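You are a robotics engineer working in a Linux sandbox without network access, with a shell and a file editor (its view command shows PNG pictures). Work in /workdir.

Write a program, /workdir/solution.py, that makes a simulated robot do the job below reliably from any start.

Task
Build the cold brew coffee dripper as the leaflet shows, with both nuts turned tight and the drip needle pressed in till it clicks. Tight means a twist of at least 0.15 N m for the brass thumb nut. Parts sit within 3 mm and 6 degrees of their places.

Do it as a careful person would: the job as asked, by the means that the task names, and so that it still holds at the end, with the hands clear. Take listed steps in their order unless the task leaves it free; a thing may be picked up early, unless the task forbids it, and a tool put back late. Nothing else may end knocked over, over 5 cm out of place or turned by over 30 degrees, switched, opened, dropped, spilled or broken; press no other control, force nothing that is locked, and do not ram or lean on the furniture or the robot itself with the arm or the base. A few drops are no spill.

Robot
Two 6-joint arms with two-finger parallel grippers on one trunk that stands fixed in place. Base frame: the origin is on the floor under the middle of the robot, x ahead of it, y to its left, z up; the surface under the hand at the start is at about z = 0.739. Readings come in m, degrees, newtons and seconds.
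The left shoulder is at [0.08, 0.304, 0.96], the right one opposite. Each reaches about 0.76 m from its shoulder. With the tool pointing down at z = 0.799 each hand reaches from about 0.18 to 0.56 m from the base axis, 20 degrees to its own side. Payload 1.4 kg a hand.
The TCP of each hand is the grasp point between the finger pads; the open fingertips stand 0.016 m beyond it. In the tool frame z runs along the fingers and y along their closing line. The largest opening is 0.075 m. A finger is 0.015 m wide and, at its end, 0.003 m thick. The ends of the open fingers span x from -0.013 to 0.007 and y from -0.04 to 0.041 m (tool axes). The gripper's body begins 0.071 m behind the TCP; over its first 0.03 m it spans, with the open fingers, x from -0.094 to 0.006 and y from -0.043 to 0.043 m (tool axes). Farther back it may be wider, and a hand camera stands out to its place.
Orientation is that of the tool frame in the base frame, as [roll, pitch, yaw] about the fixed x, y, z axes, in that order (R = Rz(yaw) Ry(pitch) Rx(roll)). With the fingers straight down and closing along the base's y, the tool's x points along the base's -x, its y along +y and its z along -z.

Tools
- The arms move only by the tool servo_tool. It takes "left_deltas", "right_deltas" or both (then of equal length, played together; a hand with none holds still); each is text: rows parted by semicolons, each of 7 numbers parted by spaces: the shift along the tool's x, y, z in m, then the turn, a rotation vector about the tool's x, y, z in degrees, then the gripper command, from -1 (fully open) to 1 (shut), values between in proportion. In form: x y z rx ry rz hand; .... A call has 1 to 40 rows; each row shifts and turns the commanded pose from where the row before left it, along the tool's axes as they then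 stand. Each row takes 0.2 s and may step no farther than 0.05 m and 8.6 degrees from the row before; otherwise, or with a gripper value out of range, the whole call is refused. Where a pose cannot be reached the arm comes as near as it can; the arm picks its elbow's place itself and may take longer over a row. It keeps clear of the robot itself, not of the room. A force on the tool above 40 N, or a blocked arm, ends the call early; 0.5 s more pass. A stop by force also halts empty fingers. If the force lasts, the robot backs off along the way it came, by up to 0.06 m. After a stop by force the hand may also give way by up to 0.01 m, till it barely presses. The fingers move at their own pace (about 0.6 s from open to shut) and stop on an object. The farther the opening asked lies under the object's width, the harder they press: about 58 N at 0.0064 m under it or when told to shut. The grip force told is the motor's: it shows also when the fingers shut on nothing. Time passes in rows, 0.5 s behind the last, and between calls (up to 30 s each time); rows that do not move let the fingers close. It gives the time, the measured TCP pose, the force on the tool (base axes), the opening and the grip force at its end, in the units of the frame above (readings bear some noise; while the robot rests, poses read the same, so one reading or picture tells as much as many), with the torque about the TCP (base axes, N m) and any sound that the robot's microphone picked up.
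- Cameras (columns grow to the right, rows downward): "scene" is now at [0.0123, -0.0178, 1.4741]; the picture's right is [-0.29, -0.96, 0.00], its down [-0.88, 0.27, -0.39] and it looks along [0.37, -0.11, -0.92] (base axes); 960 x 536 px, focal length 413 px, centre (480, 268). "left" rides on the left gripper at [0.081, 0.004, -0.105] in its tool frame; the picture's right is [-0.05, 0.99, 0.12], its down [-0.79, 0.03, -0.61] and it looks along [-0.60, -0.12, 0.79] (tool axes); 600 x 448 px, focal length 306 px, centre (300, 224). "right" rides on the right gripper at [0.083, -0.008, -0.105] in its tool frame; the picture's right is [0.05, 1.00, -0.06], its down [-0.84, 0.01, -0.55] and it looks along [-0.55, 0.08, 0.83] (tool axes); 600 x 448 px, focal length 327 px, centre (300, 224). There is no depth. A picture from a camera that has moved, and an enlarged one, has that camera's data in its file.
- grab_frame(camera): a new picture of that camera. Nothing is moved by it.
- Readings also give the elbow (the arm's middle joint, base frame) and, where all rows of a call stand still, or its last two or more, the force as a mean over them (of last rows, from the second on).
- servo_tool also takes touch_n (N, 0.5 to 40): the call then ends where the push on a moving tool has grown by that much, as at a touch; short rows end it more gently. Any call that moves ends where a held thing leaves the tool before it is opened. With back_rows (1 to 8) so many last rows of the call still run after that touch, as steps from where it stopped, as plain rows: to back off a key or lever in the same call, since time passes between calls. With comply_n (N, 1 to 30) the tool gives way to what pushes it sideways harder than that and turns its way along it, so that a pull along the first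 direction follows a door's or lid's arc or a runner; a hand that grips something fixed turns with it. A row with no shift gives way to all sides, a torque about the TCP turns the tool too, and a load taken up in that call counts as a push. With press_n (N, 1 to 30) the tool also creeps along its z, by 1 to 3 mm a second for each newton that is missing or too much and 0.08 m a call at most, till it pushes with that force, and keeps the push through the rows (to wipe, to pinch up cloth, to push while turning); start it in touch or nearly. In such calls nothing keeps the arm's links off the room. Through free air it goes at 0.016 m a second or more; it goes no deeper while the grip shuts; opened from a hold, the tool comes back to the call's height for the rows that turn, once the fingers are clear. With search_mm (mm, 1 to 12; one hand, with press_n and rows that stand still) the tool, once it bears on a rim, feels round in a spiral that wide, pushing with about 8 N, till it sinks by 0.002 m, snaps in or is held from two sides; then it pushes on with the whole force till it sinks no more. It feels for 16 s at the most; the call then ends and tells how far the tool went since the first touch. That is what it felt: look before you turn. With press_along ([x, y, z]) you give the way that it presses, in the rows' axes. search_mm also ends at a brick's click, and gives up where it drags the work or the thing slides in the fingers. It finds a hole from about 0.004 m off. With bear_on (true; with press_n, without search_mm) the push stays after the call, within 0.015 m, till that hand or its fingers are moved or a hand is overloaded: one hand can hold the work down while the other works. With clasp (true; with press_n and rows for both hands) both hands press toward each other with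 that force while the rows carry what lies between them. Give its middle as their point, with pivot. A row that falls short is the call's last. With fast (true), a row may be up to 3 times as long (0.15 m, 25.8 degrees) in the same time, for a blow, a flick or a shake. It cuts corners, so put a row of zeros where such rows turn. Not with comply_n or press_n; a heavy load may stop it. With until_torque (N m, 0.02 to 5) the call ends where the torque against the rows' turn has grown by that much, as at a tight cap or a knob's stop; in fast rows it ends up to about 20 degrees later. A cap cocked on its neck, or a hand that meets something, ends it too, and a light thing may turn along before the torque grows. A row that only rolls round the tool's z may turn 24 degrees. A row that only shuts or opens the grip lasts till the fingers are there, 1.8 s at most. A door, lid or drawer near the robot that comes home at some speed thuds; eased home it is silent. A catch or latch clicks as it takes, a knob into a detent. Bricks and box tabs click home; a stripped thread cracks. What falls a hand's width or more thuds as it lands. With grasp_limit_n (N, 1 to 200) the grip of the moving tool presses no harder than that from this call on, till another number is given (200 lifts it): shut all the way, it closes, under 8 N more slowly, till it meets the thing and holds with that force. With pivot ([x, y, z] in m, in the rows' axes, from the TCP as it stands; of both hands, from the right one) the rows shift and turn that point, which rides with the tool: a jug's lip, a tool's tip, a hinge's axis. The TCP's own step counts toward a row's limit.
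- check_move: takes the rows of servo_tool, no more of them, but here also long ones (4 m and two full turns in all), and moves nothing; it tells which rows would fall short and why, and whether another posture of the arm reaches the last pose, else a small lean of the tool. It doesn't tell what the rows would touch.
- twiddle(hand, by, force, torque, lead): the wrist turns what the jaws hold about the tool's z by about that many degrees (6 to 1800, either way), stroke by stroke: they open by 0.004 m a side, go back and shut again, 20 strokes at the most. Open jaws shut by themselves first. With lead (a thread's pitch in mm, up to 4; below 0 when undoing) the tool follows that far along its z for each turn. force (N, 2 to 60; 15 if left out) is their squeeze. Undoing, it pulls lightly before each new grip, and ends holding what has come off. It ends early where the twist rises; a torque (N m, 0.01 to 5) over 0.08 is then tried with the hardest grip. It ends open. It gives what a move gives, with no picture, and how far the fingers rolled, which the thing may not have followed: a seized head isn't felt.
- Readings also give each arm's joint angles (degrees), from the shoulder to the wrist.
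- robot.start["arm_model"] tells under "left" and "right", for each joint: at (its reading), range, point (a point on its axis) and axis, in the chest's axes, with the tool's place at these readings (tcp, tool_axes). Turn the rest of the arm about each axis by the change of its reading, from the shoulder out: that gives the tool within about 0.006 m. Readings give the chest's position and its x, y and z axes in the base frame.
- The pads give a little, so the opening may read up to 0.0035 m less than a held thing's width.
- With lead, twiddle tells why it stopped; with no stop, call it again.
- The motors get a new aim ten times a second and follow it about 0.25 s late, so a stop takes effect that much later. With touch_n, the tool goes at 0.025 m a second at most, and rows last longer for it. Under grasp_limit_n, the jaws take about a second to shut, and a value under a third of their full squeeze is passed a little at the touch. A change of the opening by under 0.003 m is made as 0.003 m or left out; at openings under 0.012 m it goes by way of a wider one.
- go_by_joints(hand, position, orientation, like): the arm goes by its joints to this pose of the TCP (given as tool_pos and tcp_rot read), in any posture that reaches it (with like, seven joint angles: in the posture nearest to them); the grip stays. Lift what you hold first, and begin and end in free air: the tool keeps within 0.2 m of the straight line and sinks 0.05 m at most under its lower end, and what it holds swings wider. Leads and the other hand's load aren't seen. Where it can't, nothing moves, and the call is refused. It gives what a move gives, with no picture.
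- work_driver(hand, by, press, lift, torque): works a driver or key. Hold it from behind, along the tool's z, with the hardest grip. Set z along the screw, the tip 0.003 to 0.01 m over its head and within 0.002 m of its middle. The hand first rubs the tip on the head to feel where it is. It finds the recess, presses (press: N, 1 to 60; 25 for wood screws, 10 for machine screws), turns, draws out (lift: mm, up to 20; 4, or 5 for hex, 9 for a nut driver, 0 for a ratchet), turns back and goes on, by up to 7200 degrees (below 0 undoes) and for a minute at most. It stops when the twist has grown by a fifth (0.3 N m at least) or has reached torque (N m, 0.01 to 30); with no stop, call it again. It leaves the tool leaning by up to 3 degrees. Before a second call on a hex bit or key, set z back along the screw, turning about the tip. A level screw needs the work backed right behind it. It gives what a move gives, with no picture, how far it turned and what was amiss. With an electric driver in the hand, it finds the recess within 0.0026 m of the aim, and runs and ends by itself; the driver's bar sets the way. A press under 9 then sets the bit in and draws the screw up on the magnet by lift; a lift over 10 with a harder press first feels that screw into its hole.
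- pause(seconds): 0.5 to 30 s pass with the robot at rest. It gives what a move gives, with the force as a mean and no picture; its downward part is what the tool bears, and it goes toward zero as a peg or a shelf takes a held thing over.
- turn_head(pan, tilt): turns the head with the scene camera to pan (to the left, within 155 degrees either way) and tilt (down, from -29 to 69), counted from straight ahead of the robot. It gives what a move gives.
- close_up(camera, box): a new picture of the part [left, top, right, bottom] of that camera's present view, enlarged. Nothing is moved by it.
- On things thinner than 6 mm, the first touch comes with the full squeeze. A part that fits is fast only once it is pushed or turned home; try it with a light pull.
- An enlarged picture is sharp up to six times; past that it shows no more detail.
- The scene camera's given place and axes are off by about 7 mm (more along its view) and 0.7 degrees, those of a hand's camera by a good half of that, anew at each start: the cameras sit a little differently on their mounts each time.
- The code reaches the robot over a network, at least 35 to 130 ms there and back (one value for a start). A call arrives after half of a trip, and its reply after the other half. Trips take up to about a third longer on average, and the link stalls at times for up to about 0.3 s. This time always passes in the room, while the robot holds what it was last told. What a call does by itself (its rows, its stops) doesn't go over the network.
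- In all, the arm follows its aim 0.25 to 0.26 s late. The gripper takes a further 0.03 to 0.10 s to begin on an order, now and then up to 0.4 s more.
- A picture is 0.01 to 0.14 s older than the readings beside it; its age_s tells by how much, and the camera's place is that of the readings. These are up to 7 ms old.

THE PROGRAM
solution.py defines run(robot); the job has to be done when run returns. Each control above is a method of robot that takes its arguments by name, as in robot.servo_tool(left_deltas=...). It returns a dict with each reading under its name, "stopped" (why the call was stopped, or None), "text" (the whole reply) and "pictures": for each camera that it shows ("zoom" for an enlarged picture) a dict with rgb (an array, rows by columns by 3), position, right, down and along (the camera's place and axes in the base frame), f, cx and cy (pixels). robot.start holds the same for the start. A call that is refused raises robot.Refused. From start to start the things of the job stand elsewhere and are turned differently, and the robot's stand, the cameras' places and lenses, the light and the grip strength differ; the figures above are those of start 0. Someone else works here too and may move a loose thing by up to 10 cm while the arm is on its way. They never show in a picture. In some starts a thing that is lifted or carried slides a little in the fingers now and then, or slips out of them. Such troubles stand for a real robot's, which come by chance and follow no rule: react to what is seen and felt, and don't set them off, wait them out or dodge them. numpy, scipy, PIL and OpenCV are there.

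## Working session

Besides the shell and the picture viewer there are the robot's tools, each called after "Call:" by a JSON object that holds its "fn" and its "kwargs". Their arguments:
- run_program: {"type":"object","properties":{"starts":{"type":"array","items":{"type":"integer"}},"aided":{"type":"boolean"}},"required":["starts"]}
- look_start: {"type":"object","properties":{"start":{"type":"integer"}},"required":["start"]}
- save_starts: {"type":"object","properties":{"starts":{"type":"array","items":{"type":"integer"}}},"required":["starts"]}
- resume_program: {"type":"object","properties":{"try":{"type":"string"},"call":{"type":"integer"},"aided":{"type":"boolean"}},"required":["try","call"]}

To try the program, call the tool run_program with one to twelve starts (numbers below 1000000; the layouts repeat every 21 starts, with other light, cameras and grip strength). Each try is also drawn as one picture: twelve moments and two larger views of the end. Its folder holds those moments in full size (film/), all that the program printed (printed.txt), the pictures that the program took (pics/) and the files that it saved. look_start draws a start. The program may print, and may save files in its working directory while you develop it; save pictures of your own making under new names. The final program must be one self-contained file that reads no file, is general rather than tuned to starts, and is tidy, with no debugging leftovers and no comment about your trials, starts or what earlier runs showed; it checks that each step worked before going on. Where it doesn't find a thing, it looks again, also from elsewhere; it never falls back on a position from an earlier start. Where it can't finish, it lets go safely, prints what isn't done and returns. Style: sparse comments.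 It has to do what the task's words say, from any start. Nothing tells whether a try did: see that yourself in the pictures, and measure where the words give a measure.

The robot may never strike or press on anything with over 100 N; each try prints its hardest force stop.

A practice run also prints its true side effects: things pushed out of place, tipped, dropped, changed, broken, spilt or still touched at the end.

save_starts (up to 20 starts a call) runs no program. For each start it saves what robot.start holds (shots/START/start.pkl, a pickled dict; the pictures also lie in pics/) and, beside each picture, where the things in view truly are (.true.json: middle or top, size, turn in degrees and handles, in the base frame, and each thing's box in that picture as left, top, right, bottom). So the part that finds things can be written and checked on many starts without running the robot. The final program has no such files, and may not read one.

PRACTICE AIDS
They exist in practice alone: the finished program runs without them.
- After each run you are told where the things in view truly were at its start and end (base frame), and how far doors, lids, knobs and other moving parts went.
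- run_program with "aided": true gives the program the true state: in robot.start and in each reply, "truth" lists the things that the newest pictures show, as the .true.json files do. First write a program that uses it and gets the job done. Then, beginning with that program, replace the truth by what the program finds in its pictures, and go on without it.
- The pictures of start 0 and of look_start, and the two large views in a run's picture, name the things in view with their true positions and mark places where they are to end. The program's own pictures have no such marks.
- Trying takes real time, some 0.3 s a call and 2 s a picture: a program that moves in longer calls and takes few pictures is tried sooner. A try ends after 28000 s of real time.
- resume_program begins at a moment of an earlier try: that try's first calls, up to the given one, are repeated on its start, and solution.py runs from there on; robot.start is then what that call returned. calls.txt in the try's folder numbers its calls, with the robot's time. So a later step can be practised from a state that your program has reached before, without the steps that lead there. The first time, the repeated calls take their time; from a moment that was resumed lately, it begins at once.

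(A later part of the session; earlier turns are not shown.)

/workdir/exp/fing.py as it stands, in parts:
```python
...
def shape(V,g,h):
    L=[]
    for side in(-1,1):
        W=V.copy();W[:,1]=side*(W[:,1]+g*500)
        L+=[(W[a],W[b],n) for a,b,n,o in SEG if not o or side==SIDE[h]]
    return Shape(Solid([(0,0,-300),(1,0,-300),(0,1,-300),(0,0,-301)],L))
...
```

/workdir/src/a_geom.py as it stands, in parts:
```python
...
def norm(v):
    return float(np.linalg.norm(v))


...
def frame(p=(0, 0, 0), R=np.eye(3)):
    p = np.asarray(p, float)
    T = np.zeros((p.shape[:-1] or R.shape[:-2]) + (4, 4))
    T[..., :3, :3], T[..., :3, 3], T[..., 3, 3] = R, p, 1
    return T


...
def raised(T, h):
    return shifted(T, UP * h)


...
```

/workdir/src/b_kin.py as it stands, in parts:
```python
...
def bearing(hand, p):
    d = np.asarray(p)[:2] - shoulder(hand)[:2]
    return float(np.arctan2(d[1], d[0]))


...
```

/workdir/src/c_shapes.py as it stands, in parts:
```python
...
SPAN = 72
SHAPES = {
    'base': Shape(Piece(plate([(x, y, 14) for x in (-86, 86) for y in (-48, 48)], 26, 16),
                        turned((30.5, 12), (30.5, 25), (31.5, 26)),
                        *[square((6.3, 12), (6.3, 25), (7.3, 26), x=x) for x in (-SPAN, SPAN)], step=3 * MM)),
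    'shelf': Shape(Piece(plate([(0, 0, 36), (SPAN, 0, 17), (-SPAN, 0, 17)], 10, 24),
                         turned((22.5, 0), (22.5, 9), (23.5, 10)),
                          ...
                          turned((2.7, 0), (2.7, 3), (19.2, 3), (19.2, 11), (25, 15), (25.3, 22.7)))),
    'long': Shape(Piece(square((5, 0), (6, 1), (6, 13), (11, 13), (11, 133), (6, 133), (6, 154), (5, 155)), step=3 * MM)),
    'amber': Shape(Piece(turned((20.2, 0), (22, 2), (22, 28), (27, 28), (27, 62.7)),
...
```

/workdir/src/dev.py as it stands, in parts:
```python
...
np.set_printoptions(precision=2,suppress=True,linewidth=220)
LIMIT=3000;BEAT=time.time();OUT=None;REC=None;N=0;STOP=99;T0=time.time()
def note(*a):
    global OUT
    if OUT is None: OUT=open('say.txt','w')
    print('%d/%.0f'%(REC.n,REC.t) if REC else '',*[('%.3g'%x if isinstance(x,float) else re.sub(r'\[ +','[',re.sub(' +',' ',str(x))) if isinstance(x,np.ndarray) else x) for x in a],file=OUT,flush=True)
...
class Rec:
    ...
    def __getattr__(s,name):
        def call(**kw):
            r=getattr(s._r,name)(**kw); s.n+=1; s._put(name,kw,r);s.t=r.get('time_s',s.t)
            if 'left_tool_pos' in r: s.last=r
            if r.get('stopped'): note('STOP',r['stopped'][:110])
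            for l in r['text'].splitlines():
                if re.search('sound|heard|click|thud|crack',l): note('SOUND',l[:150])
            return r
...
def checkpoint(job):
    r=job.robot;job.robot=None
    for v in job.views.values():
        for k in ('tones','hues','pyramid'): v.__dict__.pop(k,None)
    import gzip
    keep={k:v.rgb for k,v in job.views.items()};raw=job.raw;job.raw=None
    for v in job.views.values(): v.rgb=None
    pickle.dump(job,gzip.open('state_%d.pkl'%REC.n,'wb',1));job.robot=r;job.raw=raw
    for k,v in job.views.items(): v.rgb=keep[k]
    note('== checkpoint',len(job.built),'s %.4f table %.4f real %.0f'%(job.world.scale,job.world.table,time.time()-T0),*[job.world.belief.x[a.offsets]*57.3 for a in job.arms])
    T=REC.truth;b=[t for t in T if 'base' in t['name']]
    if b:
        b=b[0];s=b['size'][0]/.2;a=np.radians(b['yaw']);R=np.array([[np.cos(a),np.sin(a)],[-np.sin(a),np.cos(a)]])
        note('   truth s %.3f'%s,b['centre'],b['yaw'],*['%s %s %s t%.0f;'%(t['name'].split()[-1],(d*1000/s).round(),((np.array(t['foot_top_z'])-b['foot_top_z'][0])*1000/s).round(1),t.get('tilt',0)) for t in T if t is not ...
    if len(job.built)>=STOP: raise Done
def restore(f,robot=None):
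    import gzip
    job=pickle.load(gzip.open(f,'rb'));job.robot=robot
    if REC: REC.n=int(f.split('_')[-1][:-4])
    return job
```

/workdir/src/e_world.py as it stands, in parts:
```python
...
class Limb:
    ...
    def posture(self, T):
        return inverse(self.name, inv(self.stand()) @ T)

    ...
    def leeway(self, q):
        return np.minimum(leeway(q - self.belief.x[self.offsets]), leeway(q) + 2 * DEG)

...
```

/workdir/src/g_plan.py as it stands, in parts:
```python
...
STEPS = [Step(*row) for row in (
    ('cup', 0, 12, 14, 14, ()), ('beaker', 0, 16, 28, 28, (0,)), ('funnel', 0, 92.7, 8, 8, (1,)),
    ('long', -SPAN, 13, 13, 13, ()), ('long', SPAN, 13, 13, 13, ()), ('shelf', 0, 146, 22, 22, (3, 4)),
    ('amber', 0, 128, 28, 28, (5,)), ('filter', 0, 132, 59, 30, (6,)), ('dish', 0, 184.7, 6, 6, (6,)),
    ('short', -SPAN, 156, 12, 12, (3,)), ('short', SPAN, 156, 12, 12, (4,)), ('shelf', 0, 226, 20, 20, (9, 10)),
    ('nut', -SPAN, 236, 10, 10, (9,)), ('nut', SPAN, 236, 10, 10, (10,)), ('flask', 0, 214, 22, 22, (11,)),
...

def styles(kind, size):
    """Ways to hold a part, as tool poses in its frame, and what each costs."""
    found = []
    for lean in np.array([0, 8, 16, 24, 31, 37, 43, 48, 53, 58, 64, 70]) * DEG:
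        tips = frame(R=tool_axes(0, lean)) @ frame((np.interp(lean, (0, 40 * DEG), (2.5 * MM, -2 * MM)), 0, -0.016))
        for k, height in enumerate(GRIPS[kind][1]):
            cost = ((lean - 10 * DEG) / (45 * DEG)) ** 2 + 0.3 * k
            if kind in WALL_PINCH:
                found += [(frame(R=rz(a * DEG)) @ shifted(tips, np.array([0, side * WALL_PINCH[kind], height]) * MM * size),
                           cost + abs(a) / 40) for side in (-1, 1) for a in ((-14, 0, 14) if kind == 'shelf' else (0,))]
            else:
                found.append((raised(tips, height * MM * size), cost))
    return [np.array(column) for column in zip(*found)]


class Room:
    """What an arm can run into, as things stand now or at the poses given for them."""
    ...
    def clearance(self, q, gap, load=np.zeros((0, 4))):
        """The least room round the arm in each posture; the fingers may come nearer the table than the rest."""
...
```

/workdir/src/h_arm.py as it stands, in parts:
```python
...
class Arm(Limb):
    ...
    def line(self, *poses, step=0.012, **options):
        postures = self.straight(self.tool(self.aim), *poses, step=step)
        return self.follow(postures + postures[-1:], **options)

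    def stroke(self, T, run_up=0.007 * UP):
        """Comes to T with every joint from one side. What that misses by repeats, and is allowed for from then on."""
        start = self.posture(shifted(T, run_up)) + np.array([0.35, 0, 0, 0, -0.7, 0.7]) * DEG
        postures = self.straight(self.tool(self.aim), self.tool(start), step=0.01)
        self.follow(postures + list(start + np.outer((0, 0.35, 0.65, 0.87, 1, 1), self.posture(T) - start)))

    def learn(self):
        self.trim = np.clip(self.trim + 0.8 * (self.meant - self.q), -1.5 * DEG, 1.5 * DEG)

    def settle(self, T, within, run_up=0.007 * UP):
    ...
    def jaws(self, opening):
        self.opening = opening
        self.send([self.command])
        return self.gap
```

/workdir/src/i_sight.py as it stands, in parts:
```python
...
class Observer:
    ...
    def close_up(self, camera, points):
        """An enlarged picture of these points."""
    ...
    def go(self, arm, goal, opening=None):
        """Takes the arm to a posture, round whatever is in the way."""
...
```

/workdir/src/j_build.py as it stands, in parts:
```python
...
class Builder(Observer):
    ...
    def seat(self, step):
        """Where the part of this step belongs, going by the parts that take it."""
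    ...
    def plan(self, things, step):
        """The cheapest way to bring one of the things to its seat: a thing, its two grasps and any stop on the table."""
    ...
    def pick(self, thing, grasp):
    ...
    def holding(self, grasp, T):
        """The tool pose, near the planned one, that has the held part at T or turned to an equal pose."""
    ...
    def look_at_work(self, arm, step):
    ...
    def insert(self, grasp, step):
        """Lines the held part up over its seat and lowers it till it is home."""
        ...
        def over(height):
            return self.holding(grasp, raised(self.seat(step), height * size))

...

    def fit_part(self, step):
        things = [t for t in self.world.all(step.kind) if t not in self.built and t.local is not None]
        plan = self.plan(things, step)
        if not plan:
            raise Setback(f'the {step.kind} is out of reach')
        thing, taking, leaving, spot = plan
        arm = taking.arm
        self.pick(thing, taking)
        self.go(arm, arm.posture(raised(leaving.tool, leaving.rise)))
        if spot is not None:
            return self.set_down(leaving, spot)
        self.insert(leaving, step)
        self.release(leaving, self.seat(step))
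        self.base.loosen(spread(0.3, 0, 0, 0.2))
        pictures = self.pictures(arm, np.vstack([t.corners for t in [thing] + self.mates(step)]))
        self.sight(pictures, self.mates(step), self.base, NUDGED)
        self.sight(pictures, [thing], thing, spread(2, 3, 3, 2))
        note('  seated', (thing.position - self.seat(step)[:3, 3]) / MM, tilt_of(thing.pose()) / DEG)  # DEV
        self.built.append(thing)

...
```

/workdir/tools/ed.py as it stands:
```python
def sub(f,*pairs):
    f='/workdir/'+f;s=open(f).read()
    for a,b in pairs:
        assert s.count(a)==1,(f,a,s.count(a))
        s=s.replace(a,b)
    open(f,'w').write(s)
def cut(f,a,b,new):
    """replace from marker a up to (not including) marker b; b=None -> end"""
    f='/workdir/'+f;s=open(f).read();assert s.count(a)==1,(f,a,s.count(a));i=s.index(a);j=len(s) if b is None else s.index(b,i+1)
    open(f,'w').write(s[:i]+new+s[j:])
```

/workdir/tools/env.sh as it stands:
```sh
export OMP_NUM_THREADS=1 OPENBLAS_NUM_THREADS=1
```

View /workdir/pics/m.png

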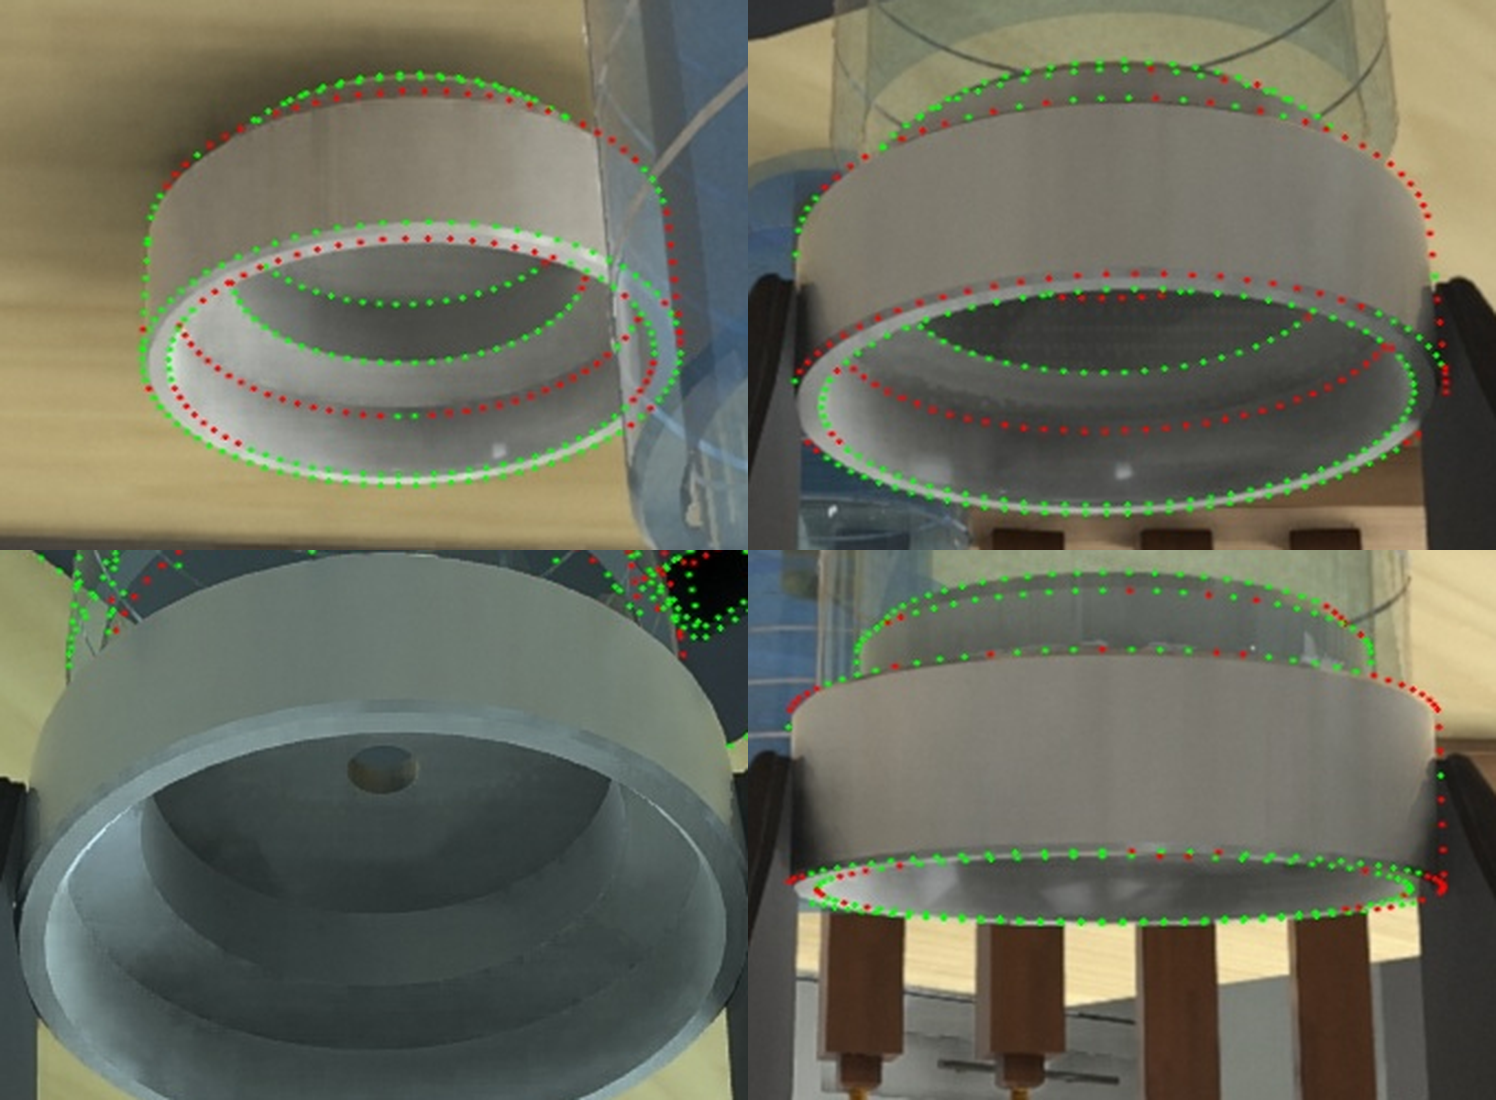

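```bash
cd /workdir && . tools/env.sh && python - <<'E'
import sys,re; sys.path.insert(0,'tools')
from ed import *
sub('src/c_shapes.py',("(11, 133), (6, 133)","(11, 132), (6, 132)"))
cut('src/g_plan.py',"    ('cup', 0, 12, 14","\n\ndef styles","""    ('cup', 0, 12, 14, 14, ()), ('beaker', 0, 16, 28, 28, (0,)), ('funnel', 0, 93, 8, 8, (1,)),
    ('long', -SPAN, 13, 13, 13, ()), ('long', SPAN, 13, 13, 13, ()), ('shelf', 0, 145, 23, 23, (3, 4)),
    ('amber', 0, 127, 28, 28, (5,)), ('filter', 0, 131, 59, 30, (6,)), ('dish', 0, 184, 6, 6, (6,)),
    ('short', -SPAN, 155, 13, 13, (3,)), ('short', SPAN, 155, 13, 13, (4,)), ('shelf', 0, 225, 20, 20, (9, 10)),
    ('nut', -SPAN, 235, 10, 10, (9,)), ('nut', SPAN, 235, 10, 10, (10,)), ('flask', 0, 213, 22, 22, (11,)),
    ('needle', 0, 215, 75, 14, (14,)), ('lid', 0, 284, 31, 31, (14,)))]
""")
sub('src/dev.py',("            r=getattr(s._r,name)(**kw); s.n+=1;","            t0=time.time();r=getattr(s._r,name)(**kw);TIME[name]=TIME.get(name,0)+time.time()-t0;s.n+=1;"),
("LIMIT=3000;","TIME={};LIMIT=3000;"),
("time.time()-T0),*[job.world.belief.x[a.offsets]*57.3 for a in job.arms])","time.time()-T0),'cpu %.0f'%time.process_time(),{k:round(v) for k,v in TIME.items()})"),
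("    if REC: REC.n=","    from c_shapes import SHAPES\n    for t in job.world.things: t.shape=SHAPES[t.kind]\n    if REC: REC.n="))
sub('src/j_build.py',("    def fit_part(self, step):",'''    def swing(self, arm, nut, hold, T):
        """The widest stretch of turns about the upright through which the arm can hold the nut at T in this way."""
        angles = bearing(arm.name, T[:3, 3]) + np.arange(-120, 121, 5) * DEG
        tools = frame(T[:3, 3]) @ frame(R=rz(angles)) @ hold
        room, free = Room(self.world, arm, [nut], alone=True), True
        for rise in (-2 * MM, 20 * MM):
            q = arm.posture(raised(tools, rise))
            free &= (arm.leeway(q) > 2 * DEG) & (room.clearance(q, 2 * nut.shape.radius + 0.012) > 1 * MM)
        runs = np.split(angles, np.flatnonzero(~free))
        return max(runs, key=len)[1:][::-1]

    def fit_part(self, step):'''))
E
cat > solution.py <<'E'
import sys; sys.path.insert(0,'/workdir/src')
from j_build import *
import dev, traceback
def run(robot):
  dev.LIMIT=900
  try:
    job=dev.restore('/workdir/runs/020_start2/state_331.pkl',dev.Rec(robot));w=job.world;step=STEPS[12]
    nut,taking,leaving,spot=job.plan(w.all('nut'),step);arm=taking.arm
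    job.pick(nut,taking)
    hold=inv(leaving.part)@leaving.tool;A=job.swing(arm,nut,hold,raised(job.seat(step),.005));note('swing',A/DEG)
    tool=frame(job.seat(step)[:3,3],rz(A[0]))@hold;g=leaving._replace(tool=tool)
    job.go(arm,arm.posture(raised(tool,leaving.rise)))
    size=MM*w.scale;over=lambda h:job.holding(g,raised(job.seat(step),h*size));off=lambda:(nut.position-job.seat(step)[:3,3])/size
    def tr():
        job.close_up(arm.name,nut.corners)
        return [(t['name'],t['centre'],t['yaw'],t.get('tilt')) for t in dev.REC.truth if 'nut' in t['name']]
    job.look_at_work(arm,step);arm.line(over(20))
    for k in range(4):
        arm.stroke(over(14));job.look_at_work(arm,step);note('lined',off())
        if norm(off()[:2])<.8: break
        arm.learn()
    for h in (11,9,7,5,3,1):
        arm.line(over(h),step=.0016);note('down',h,off(),arm.force,arm.torque)
        if off()[2]>h+2.5: break
    note(tr());z=off()[2]
    for s in range(4):
        n=0
        for a in A[3::3]:
            g=g._replace(tool=frame(job.seat(step)[:3,3],rz(a))@hold);n+=1
            arm.line(over(off()[2]-1.5))
            if n%3==0: note('turn',a/DEG,off(),arm.force,arm.torque)
        job.look_at_work(arm,step);note('seen',off(),tr());z=off()[2];arm.load=None
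        arm.line(over(z));arm.jaws(.036);note(tr());P=[]
        for a in A[::-1]:
            g=g._replace(tool=frame(job.seat(step)[:3,3],rz(a))@hold);P.append(over(z))
        arm.line(*P);arm.settle(P[-1],.001);note('gap',arm.jaws(0),off(),arm.force)
  except Exception: note(traceback.format_exc())
if __name__=='__main__':
  for f in ('2/state_331','0/state_388'):
    job=dev.restore(f'/workdir/runs/020_start{f}.pkl');w=job.world;dev.OUT=sys.stdout
    for step in STEPS[12:14]:
        nut,taking,leaving,spot=job.plan(w.all('nut'),step)
        for arm in job.arms: print(arm.name,[len(job.swing(arm,nut,h,raised(job.seat(step),.003)))*5 for h in styles('nut',w.scale)[0]])
E
timeout 200 python solution.py
```

```text
 plan nut 3.31 right lean 16 spot False
left [0, 0, 0, 0, 45, 35, 115, 115, 135, 125, 135, 135, 145, 145, 145, 145, 100, 100, 95, 95, 0, 95, 0, 95]
right [0, 0, 0, 0, 130, 125, 145, 140, 150, 150, 150, 150, 150, 150, 150, 150, 150, 150, 150, 150, 30, 145, 20, 140]
 plan nut 3.96 right lean 37 spot False
left [0, 0, 120, 105, 155, 145, 155, 155, 155, 155, 155, 155, 155, 155, 155, 155, 150, 145, 145, 145, 145, 145, 25, 135]
right [0, 0, 0, 0, 0, 0, 0, 0, 85, 80, 110, 110, 120, 120, 130, 130, 90, 95, 90, 95, 90, 90, 0, 90]
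 plan nut 3.54 right lean 16 spot False
left [0, 0, 0, 0, 0, 0, 0, 0, 65, 65, 100, 95, 115, 115, 125, 125, 10, 95, 5, 90, 0, 85, 0, 90]
right [0, 0, 130, 115, 160, 150, 160, 160, 160, 160, 160, 160, 160, 160, 160, 160, 25, 150, 15, 125, 10, 125, 0, 110]
 plan nut 3.4 right lean 8 spot False
left [0, 0, 40, 0, 145, 145, 155, 155, 155, 155, 155, 155, 155, 155, 155, 155, 140, 155, 45, 155, 40, 150, 0, 80]
right [240, 120, 220, 210, 190, 185, 180, 175, 170, 170, 170, 165, 160, 160, 160, 160, 65, 155, 30, 150, 30, 145, 0, 65]
```

Call:
{"fn": "resume_program", "kwargs": {"try": "020_start2", "call": 331, "aided": true}}

```text
start 2: the program ran to its end; ended at 499 s after 31 calls; force stops 0; side effects: ct nut0 is still touched; picture: runs/021_start2/film.png
truly, at the start (base frame, m): dripper base middle [0.36, 0.052, 0.757], turned -87.0 degrees; long post middle [0.605, 0.218, 0.829], turned 86.0 degrees; short post middle [0.608, 0.171, 0.809], turned -4.0 degrees; long post middle [0.601, 0.265, 0.829], turned -90.0 degrees; short post middle [0.612, 0.124, 0.809], turned 6.0 degrees; dripper shelf middle [0.358, -0.154, 0.766], turned -166.0 degrees; dripper shelf middle [0.379, -0.271, 0.766], turned -161.0 degrees; cork cup middle [0.558, -0.26, 0.76], turned -155.0 degrees; coffee beaker middle [0.438, 0.294, 0.787], turned 84.0 degrees; beaker funnel middle [0.558, -0.421, 0.755], turned -98.0 degrees; amber grounds glass middle [0.333, 0.206, 0.776], turned -107.0 degrees; steel filter middle [0.551, 0.413, 0.769], turned -80.0 degrees; shower dish middle [0.537, 0.046, 0.753], turned 113.0 degrees; blue water flask middle [0.516, -0.147, 0.783], turned -97.0 degrees; flask lid middle [0.327, 0.409, 0.752], turned -162.0 degrees;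 brass thumb nut middle [0.407, -0.47, 0.752], turned -122.0 degrees
truly, at the end (base frame, m): dripper base middle [0.36, 0.052, 0.757], turned -87.0 degrees; long post middle [0.358, 0.125, 0.836], turned 93.0 degrees; short post middle [0.364, -0.022, 0.948], turned -93.0 degrees; long post middle [0.364, -0.022, 0.836], turned -179.0 degrees; short post middle [0.359, 0.125, 0.948], turned 2.0 degrees; dripper shelf middle [0.362, 0.052, 0.979], turned -88.0 degrees; dripper shelf middle [0.361, 0.051, 0.897], turned -88.0 degrees; cork cup middle [0.36, 0.052, 0.772], turned -110.0 degrees; coffee beaker middle [0.359, 0.052, 0.803], turned 45.0 degrees; beaker funnel middle [0.359, 0.053, 0.85], turned -35.0 degrees; amber grounds glass middle [0.362, 0.052, 0.905], turned 158.0 degrees; steel filter middle [0.361, 0.052, 0.903], turned -132.0 degrees; shower dish middle [0.362, 0.051, 0.941], turned 117.0 degrees; blue water flask middle [0.516, -0.147, 0.783], turned -97.0 degrees; flask lid middle [0.327, 0.409, 0.752], turned -162.0 degrees; brass thumb nut middle [0.364, -0.022, 0.998], turned -99.0 degrees
```

```bash
cd /workdir; cat runs/021*/say.txt | cut -c1-200
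```

```text
331/458 plan nut 3.31 right lean 16 spot False
334/464     sight#1 nut 0.58 0.54 0.53/116 0.68/109 z2 1 d [0.11 -0.01 0.28]
336/468    settle [-1.1 -0.4 1.09] 0.316 [0. 0. 0. 0. 0. 0.]
337/470    settle [0.44 -0.14 0.72] 0.0838 [-0.04 0.3 -0.23 0.09 0.22 0.05]
338/470  gap 24.2 24.8 [-0.61 0.27 -0.53]
339/472 swing [102.12 97.12 92.12 87.12 82.12 77.12 72.12 67.12 62.12 57.12 52.12 47.12 42.12 37.12 32.12 27.12 22.12 17.12 12.12 7.12 2.12 -2.88 -7.88 -12.88]
342/478     sight#2 short,short,shelf,dish 0.74 0.71 0.73/348 0.75/660 z2 6 d [-0.36 0.06 -1.28]
342/478     sight#3 nut 0.56 0.55 0.51 0.56/97 0.85/20 z2 9 d [-0.01 -0.65 -3.24]
346/482     sight#4 short,short,shelf,dish 0.75 0.72 0.76/296 0.76/588 z2 7 d [0.16 0.65 1.26]
346/482     sight#5 nut 0.43 0.56 0.51 0.59/100 0.96/17 z2 2 d [0.31 0.56 0.64]
346/482 lined [-0.58 0.26 12.84]
347/484 down 11 [-0.31 0.48 11.24] [8. 5.6 3.6] [-0.08 -0.01 0.02]
348/485 down 9 [-0.26 0.5 9.51] [7.6 6.5 3.5] [-0.05 0. 0.04]
349/486 down 7 [-0.23 0.42 7.32] [7.3 5.1 4. ] [-0.06 0.02 0.09]
350/487 down 5 [-0.61 0.12 6.99] [5.9 5. 5.9] [-0.11 0.07 0.07]
351/488 down 3 [-0.37 0.37 6.86] [6.3 4.8 7.5] [-0.19 0.06 0.05]
352/488 [('brass thumb nut', [0.363, -0.022, 0.998], 5.0, 0)]
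355/493 turn 57.1 [0.19 0.46 7.03] [6.8 5.2 3.7] [-0.04 0.07 0.1 ]
358/497 turn 12.1 [0.1 0.42 6.24] [-5.1 -7.4 -2.9] [0.02 -0.02 0.08]
361/498     sight#6 short,short,shelf,dish 0.53 0.48 0.46 0.58/109 0.53/490 z2 11 d [0.13 -0.11 -0. ]
361/498     sight#7 nut 0.49 0.49 0.51 0.58/96 0.75/28 z2 2 d [0.87 0.03 0.42]
362/498 seen [1.26 0.28 6.56] [('brass thumb nut', [0.364, -0.022, 0.998], -99.0, 0)]
362/498 Traceback (most recent call last):
  File "solution.py", line 33, in run
    arm.line(over(z));arm.jaws(.036);note(tr());P=[]
             ~~~~^^^
  File "solution.py", line 13, in <lambda>
    size=MM*w.scale;over=lambda h:job.holding(g,raised(job.seat(step),h*size));off=lambda:(nut.position-job.seat(step)[:3,3])/size
                                  ~~~~~~~~~~~^^^^^^^^^^^^^^^^^^^^^^^^^^^^^^^^^
  File "/workdir/src/j_build.py", line 109, in holding
    in_hand = inv(grasp.arm.pose()) @ thing.pose()
                                      ^^^^^^^^^^
AttributeError: 'NoneType' object has no attribute 'pose'
```

```bash
cd /workdir && wc -l src/*.py && ls exp tools runs
```

```text
  106 src/a_geom.py
   67 src/b_kin.py
   73 src/c_body.py
  275 src/c_shapes.py
  220 src/d_fit.py
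   70 src/dev.py
  290 src/e_world.py
  251 src/f_find.py
  172 src/g_plan.py
  112 src/h_arm.py
  122 src/i_sight.py
  215 src/j_build.py
 1973 total
exp:
__pycache__
c_shapes_old.py
cal0.pkl
cal0.py
cal1.py
cal2.py
cal3.py
cal4.py
col.py
collect.py
det.py
detall.py
feas.py
fing.py
jl.py
lib0.py
main.py
mkw.py
mock.py
ov0.py
prof.py
prof2.py
rect.py
show.py
sv.py
sv2.py
t.py

runs:
003_start0
004_start0
005_start0
006_start0
006_start2
007_start0
008_start0
009_start0
010_start105
010_start106
011_start107
011_start108
011_start109
011_start110
011_start111
011_start112
011_start113
011_start114
011_start115
011_start116
012_start117
012_start118
012_start119
012_start120
012_start121
012_start122
012_start123
012_start124
012_start125
013_start0
014_start0
014_start2
015_start0
016_start0
017_start2
017_start3
018_start2
018_start3
019_start0
020_start0
020_start2
021_start2

tools:
col_105.pkl
col_106.pkl
col_107.pkl
col_108.pkl
col_109.pkl
col_110.pkl
col_111.pkl
col_112.pkl
col_113.pkl
col_114.pkl
col_115.pkl
col_116.pkl
col_117.pkl
col_118.pkl
col_119.pkl
col_120.pkl
col_121.pkl
col_122.pkl
col_123.pkl
col_124.pkl
col_125.pkl
ed.py
env.sh
k0.py
lay.py
layouts.pkl
mont.py
s.sh
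world_0.pkl
world_1.pkl
world_10.pkl
world_11.pkl
world_12.pkl
world_13.pkl
world_14.pkl
world_15.pkl
world_16.pkl
world_17.pkl
world_18.pkl
world_19.pkl
world_2.pkl
world_20.pkl
world_3.pkl
world_4.pkl
world_5.pkl
world_6.pkl
world_7.pkl
world_8.pkl
world_9.pkl
```

```bash
cd /workdir && cat src/a_geom.py src/b_kin.py
```

```text
from collections import namedtuple
from copy import copy
from functools import cached_property, lru_cache, partial
from itertools import islice

import cv2
import numpy as np
from scipy.spatial import ConvexHull

UP = np.array([0.0, 0.0, 1.0])
DEG = np.pi / 180
MM = 0.001


# ---------------------------------------------------------------- geometry

def unit(v):
    return v / (np.linalg.norm(v, axis=-1, keepdims=True) + 1e-12)


def norm(v):
    return float(np.linalg.norm(v))


def rot(vec):
    return cv2.Rodrigues(np.asarray(vec, float))[0]


def rotvec(R):
    w = np.array([R[2, 1] - R[1, 2], R[0, 2] - R[2, 0], R[1, 0] - R[0, 1]]) / 2
    sin, cos = norm(w), (np.trace(R) - 1) / 2
    if cos < -0.99:
        return cv2.Rodrigues(np.ascontiguousarray(R))[0].ravel()
    return w * (np.arctan2(sin, cos) / sin if sin > 1e-9 else 1.0)


def about(k, a):
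    i, j = (k + 1) % 3, (k + 2) % 3
    R = np.zeros(np.shape(a) + (3, 3))
    R[..., k, k], R[..., i, i], R[..., j, i] = 1, np.cos(a), np.sin(a)
    R[..., j, j], R[..., i, j] = R[..., i, i], -R[..., j, i]
    return R


rx, ry, rz = (partial(about, k) for k in range(3))


def frame(p=(0, 0, 0), R=np.eye(3)):
    p = np.asarray(p, float)
    T = np.zeros((p.shape[:-1] or R.shape[:-2]) + (4, 4))
    T[..., :3, :3], T[..., :3, 3], T[..., 3, 3] = R, p, 1
    return T


def inv(T):
    return frame(-T[:3, :3].T @ T[:3, 3], T[:3, :3].T)


def apply(T, P):
    return np.asarray(P, float) @ T[:3, :3].T + T[:3, 3]


def shifted(T, d):
    return frame(T[..., :3, 3] + d, T[..., :3, :3])


def raised(T, h):
    return shifted(T, UP * h)


def blend(A, B, t):
    turn = rotvec(A[:3, :3].T @ B[:3, :3])
    return frame(A[:3, 3] + t * (B[:3, 3] - A[:3, 3]), A[:3, :3] @ rot(t * turn))


def gap_between(A, B):
    return norm(A[:3, 3] - B[:3, 3]), norm(rotvec(A[:3, :3].T @ B[:3, :3]))


def wrap(a, period=2 * np.pi):
    return (a + period / 2) % period - period / 2


def yaw_of(T):
    return float(np.arctan2(T[1, 0], T[0, 0]))


def tilt_of(T):
    return float(np.arccos(np.clip(T[2, 2], -1, 1)))


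def heading(a):
    return np.array([np.cos(a), np.sin(a), 0.0])


def twist(v):
    return frame(v[:3], rot(v[3:6]))


def scaled(s):
    return np.diag([s, s, s, 1.0])


def note(*a):  # DEV
    import dev  # DEV
    dev.note(*a)  # DEV
from a_geom import *


# ---------------------------------------------------------------- kinematics

SIDE = {'left': 1, 'right': -1}
TOOL_DOWN = np.diag([-1.0, 1.0, -1.0])
WRIST_TO_TCP = np.array([0.044, 0.0, 0.1663])
UPPER_ARM, FOREARM, FOREARM_RISE = 0.264, np.hypot(0.245, 0.06), np.arctan2(0.06, 0.245)
JOINT_LOW = np.array([-140, -88, 15, -88, -88, -118]) * DEG
JOINT_HIGH = np.array([140, 118, 175, 88, 88, 118]) * DEG


def shoulder(hand):
    return np.array([0.06, 0.3 * SIDE[hand], 0.96])


def bearing(hand, p):
    d = np.asarray(p)[:2] - shoulder(hand)[:2]
    return float(np.arctan2(d[1], d[0]))


def tool_axes(yaw, lean):
    """Fingers leaning from straight down toward the heading `yaw`, closing line level."""
    return rz(yaw) @ ry(-lean) @ TOOL_DOWN


def chain(hand, q):
    """Tool pose, and a point on and the direction of each joint's axis; q may be a stack of postures."""
    q = np.moveaxis(q, -1, 0)
    Z = rz(q[0])
    lift = shoulder(hand) + 0.02 * Z[..., 0]
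    elbow = lift + UPPER_ARM * (Z @ ry(q[1]))[..., 2]
    bend = elbow + Z @ ry(q[1] + q[2] - np.pi / 2) @ (0.245, 0, 0.06)
    B = Z @ ry(q[1] + q[2] + q[3] - np.pi)
    wrist = bend - 0.074 * B[..., 2]
    R = B @ rx(q[4]) @ rz(q[5]) @ TOOL_DOWN
    points = np.stack([lift - 0.02 * Z[..., 0], lift, elbow, bend, wrist, wrist], -2)
    axes = np.stack([Z[..., 2], Z[..., 1], Z[..., 1], Z[..., 1], B[..., 0], -R[..., 2]], -2)
    return frame(wrist + R @ WRIST_TO_TCP, R), points, axes


def forward(hand, q):
    return chain(hand, q)[0]


def inverse(hand, T):
    """Elbow-up joint angles; out of reach, they lie beyond the joints' ends."""
    R = T[..., :3, :3]
    x, y, z = np.moveaxis(T[..., :3, 3] - R @ WRIST_TO_TCP - shoulder(hand), -1, 0)
    q1 = np.arctan2(y, x)
    M = rz(-q1) @ R @ TOOL_DOWN
    pitch = np.arctan2(M[..., 0, 2], M[..., 2, 2])
    q5 = -np.arcsin(np.clip(M[..., 1, 2], -1, 1))
    q6 = np.arctan2(M[..., 1, 0], M[..., 1, 1])
    out = np.hypot(x, y) - 0.02 + 0.074 * np.sin(pitch)
    up = z + 0.074 * np.cos(pitch)
    cos = (out ** 2 + up ** 2 - UPPER_ARM ** 2 - FOREARM ** 2) / (2 * UPPER_ARM * FOREARM)
    fold = np.arccos(np.clip(cos, -1, 1))
    q2 = np.arctan2(out, up) - np.arctan2(FOREARM * np.sin(fold), UPPER_ARM + FOREARM * np.cos(fold))
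    q3 = fold + FOREARM_RISE
    return np.stack([q1, q2, q3, pitch + np.pi - q2 - q3, q5, q6], -1)


def leeway(q):
    """How far the joints are from their ends; a nearly straight elbow counts threefold."""
    return np.min(np.minimum((q - JOINT_LOW) / (1, 1, 3, 1, 1, 1), JOINT_HIGH - q), -1)
```

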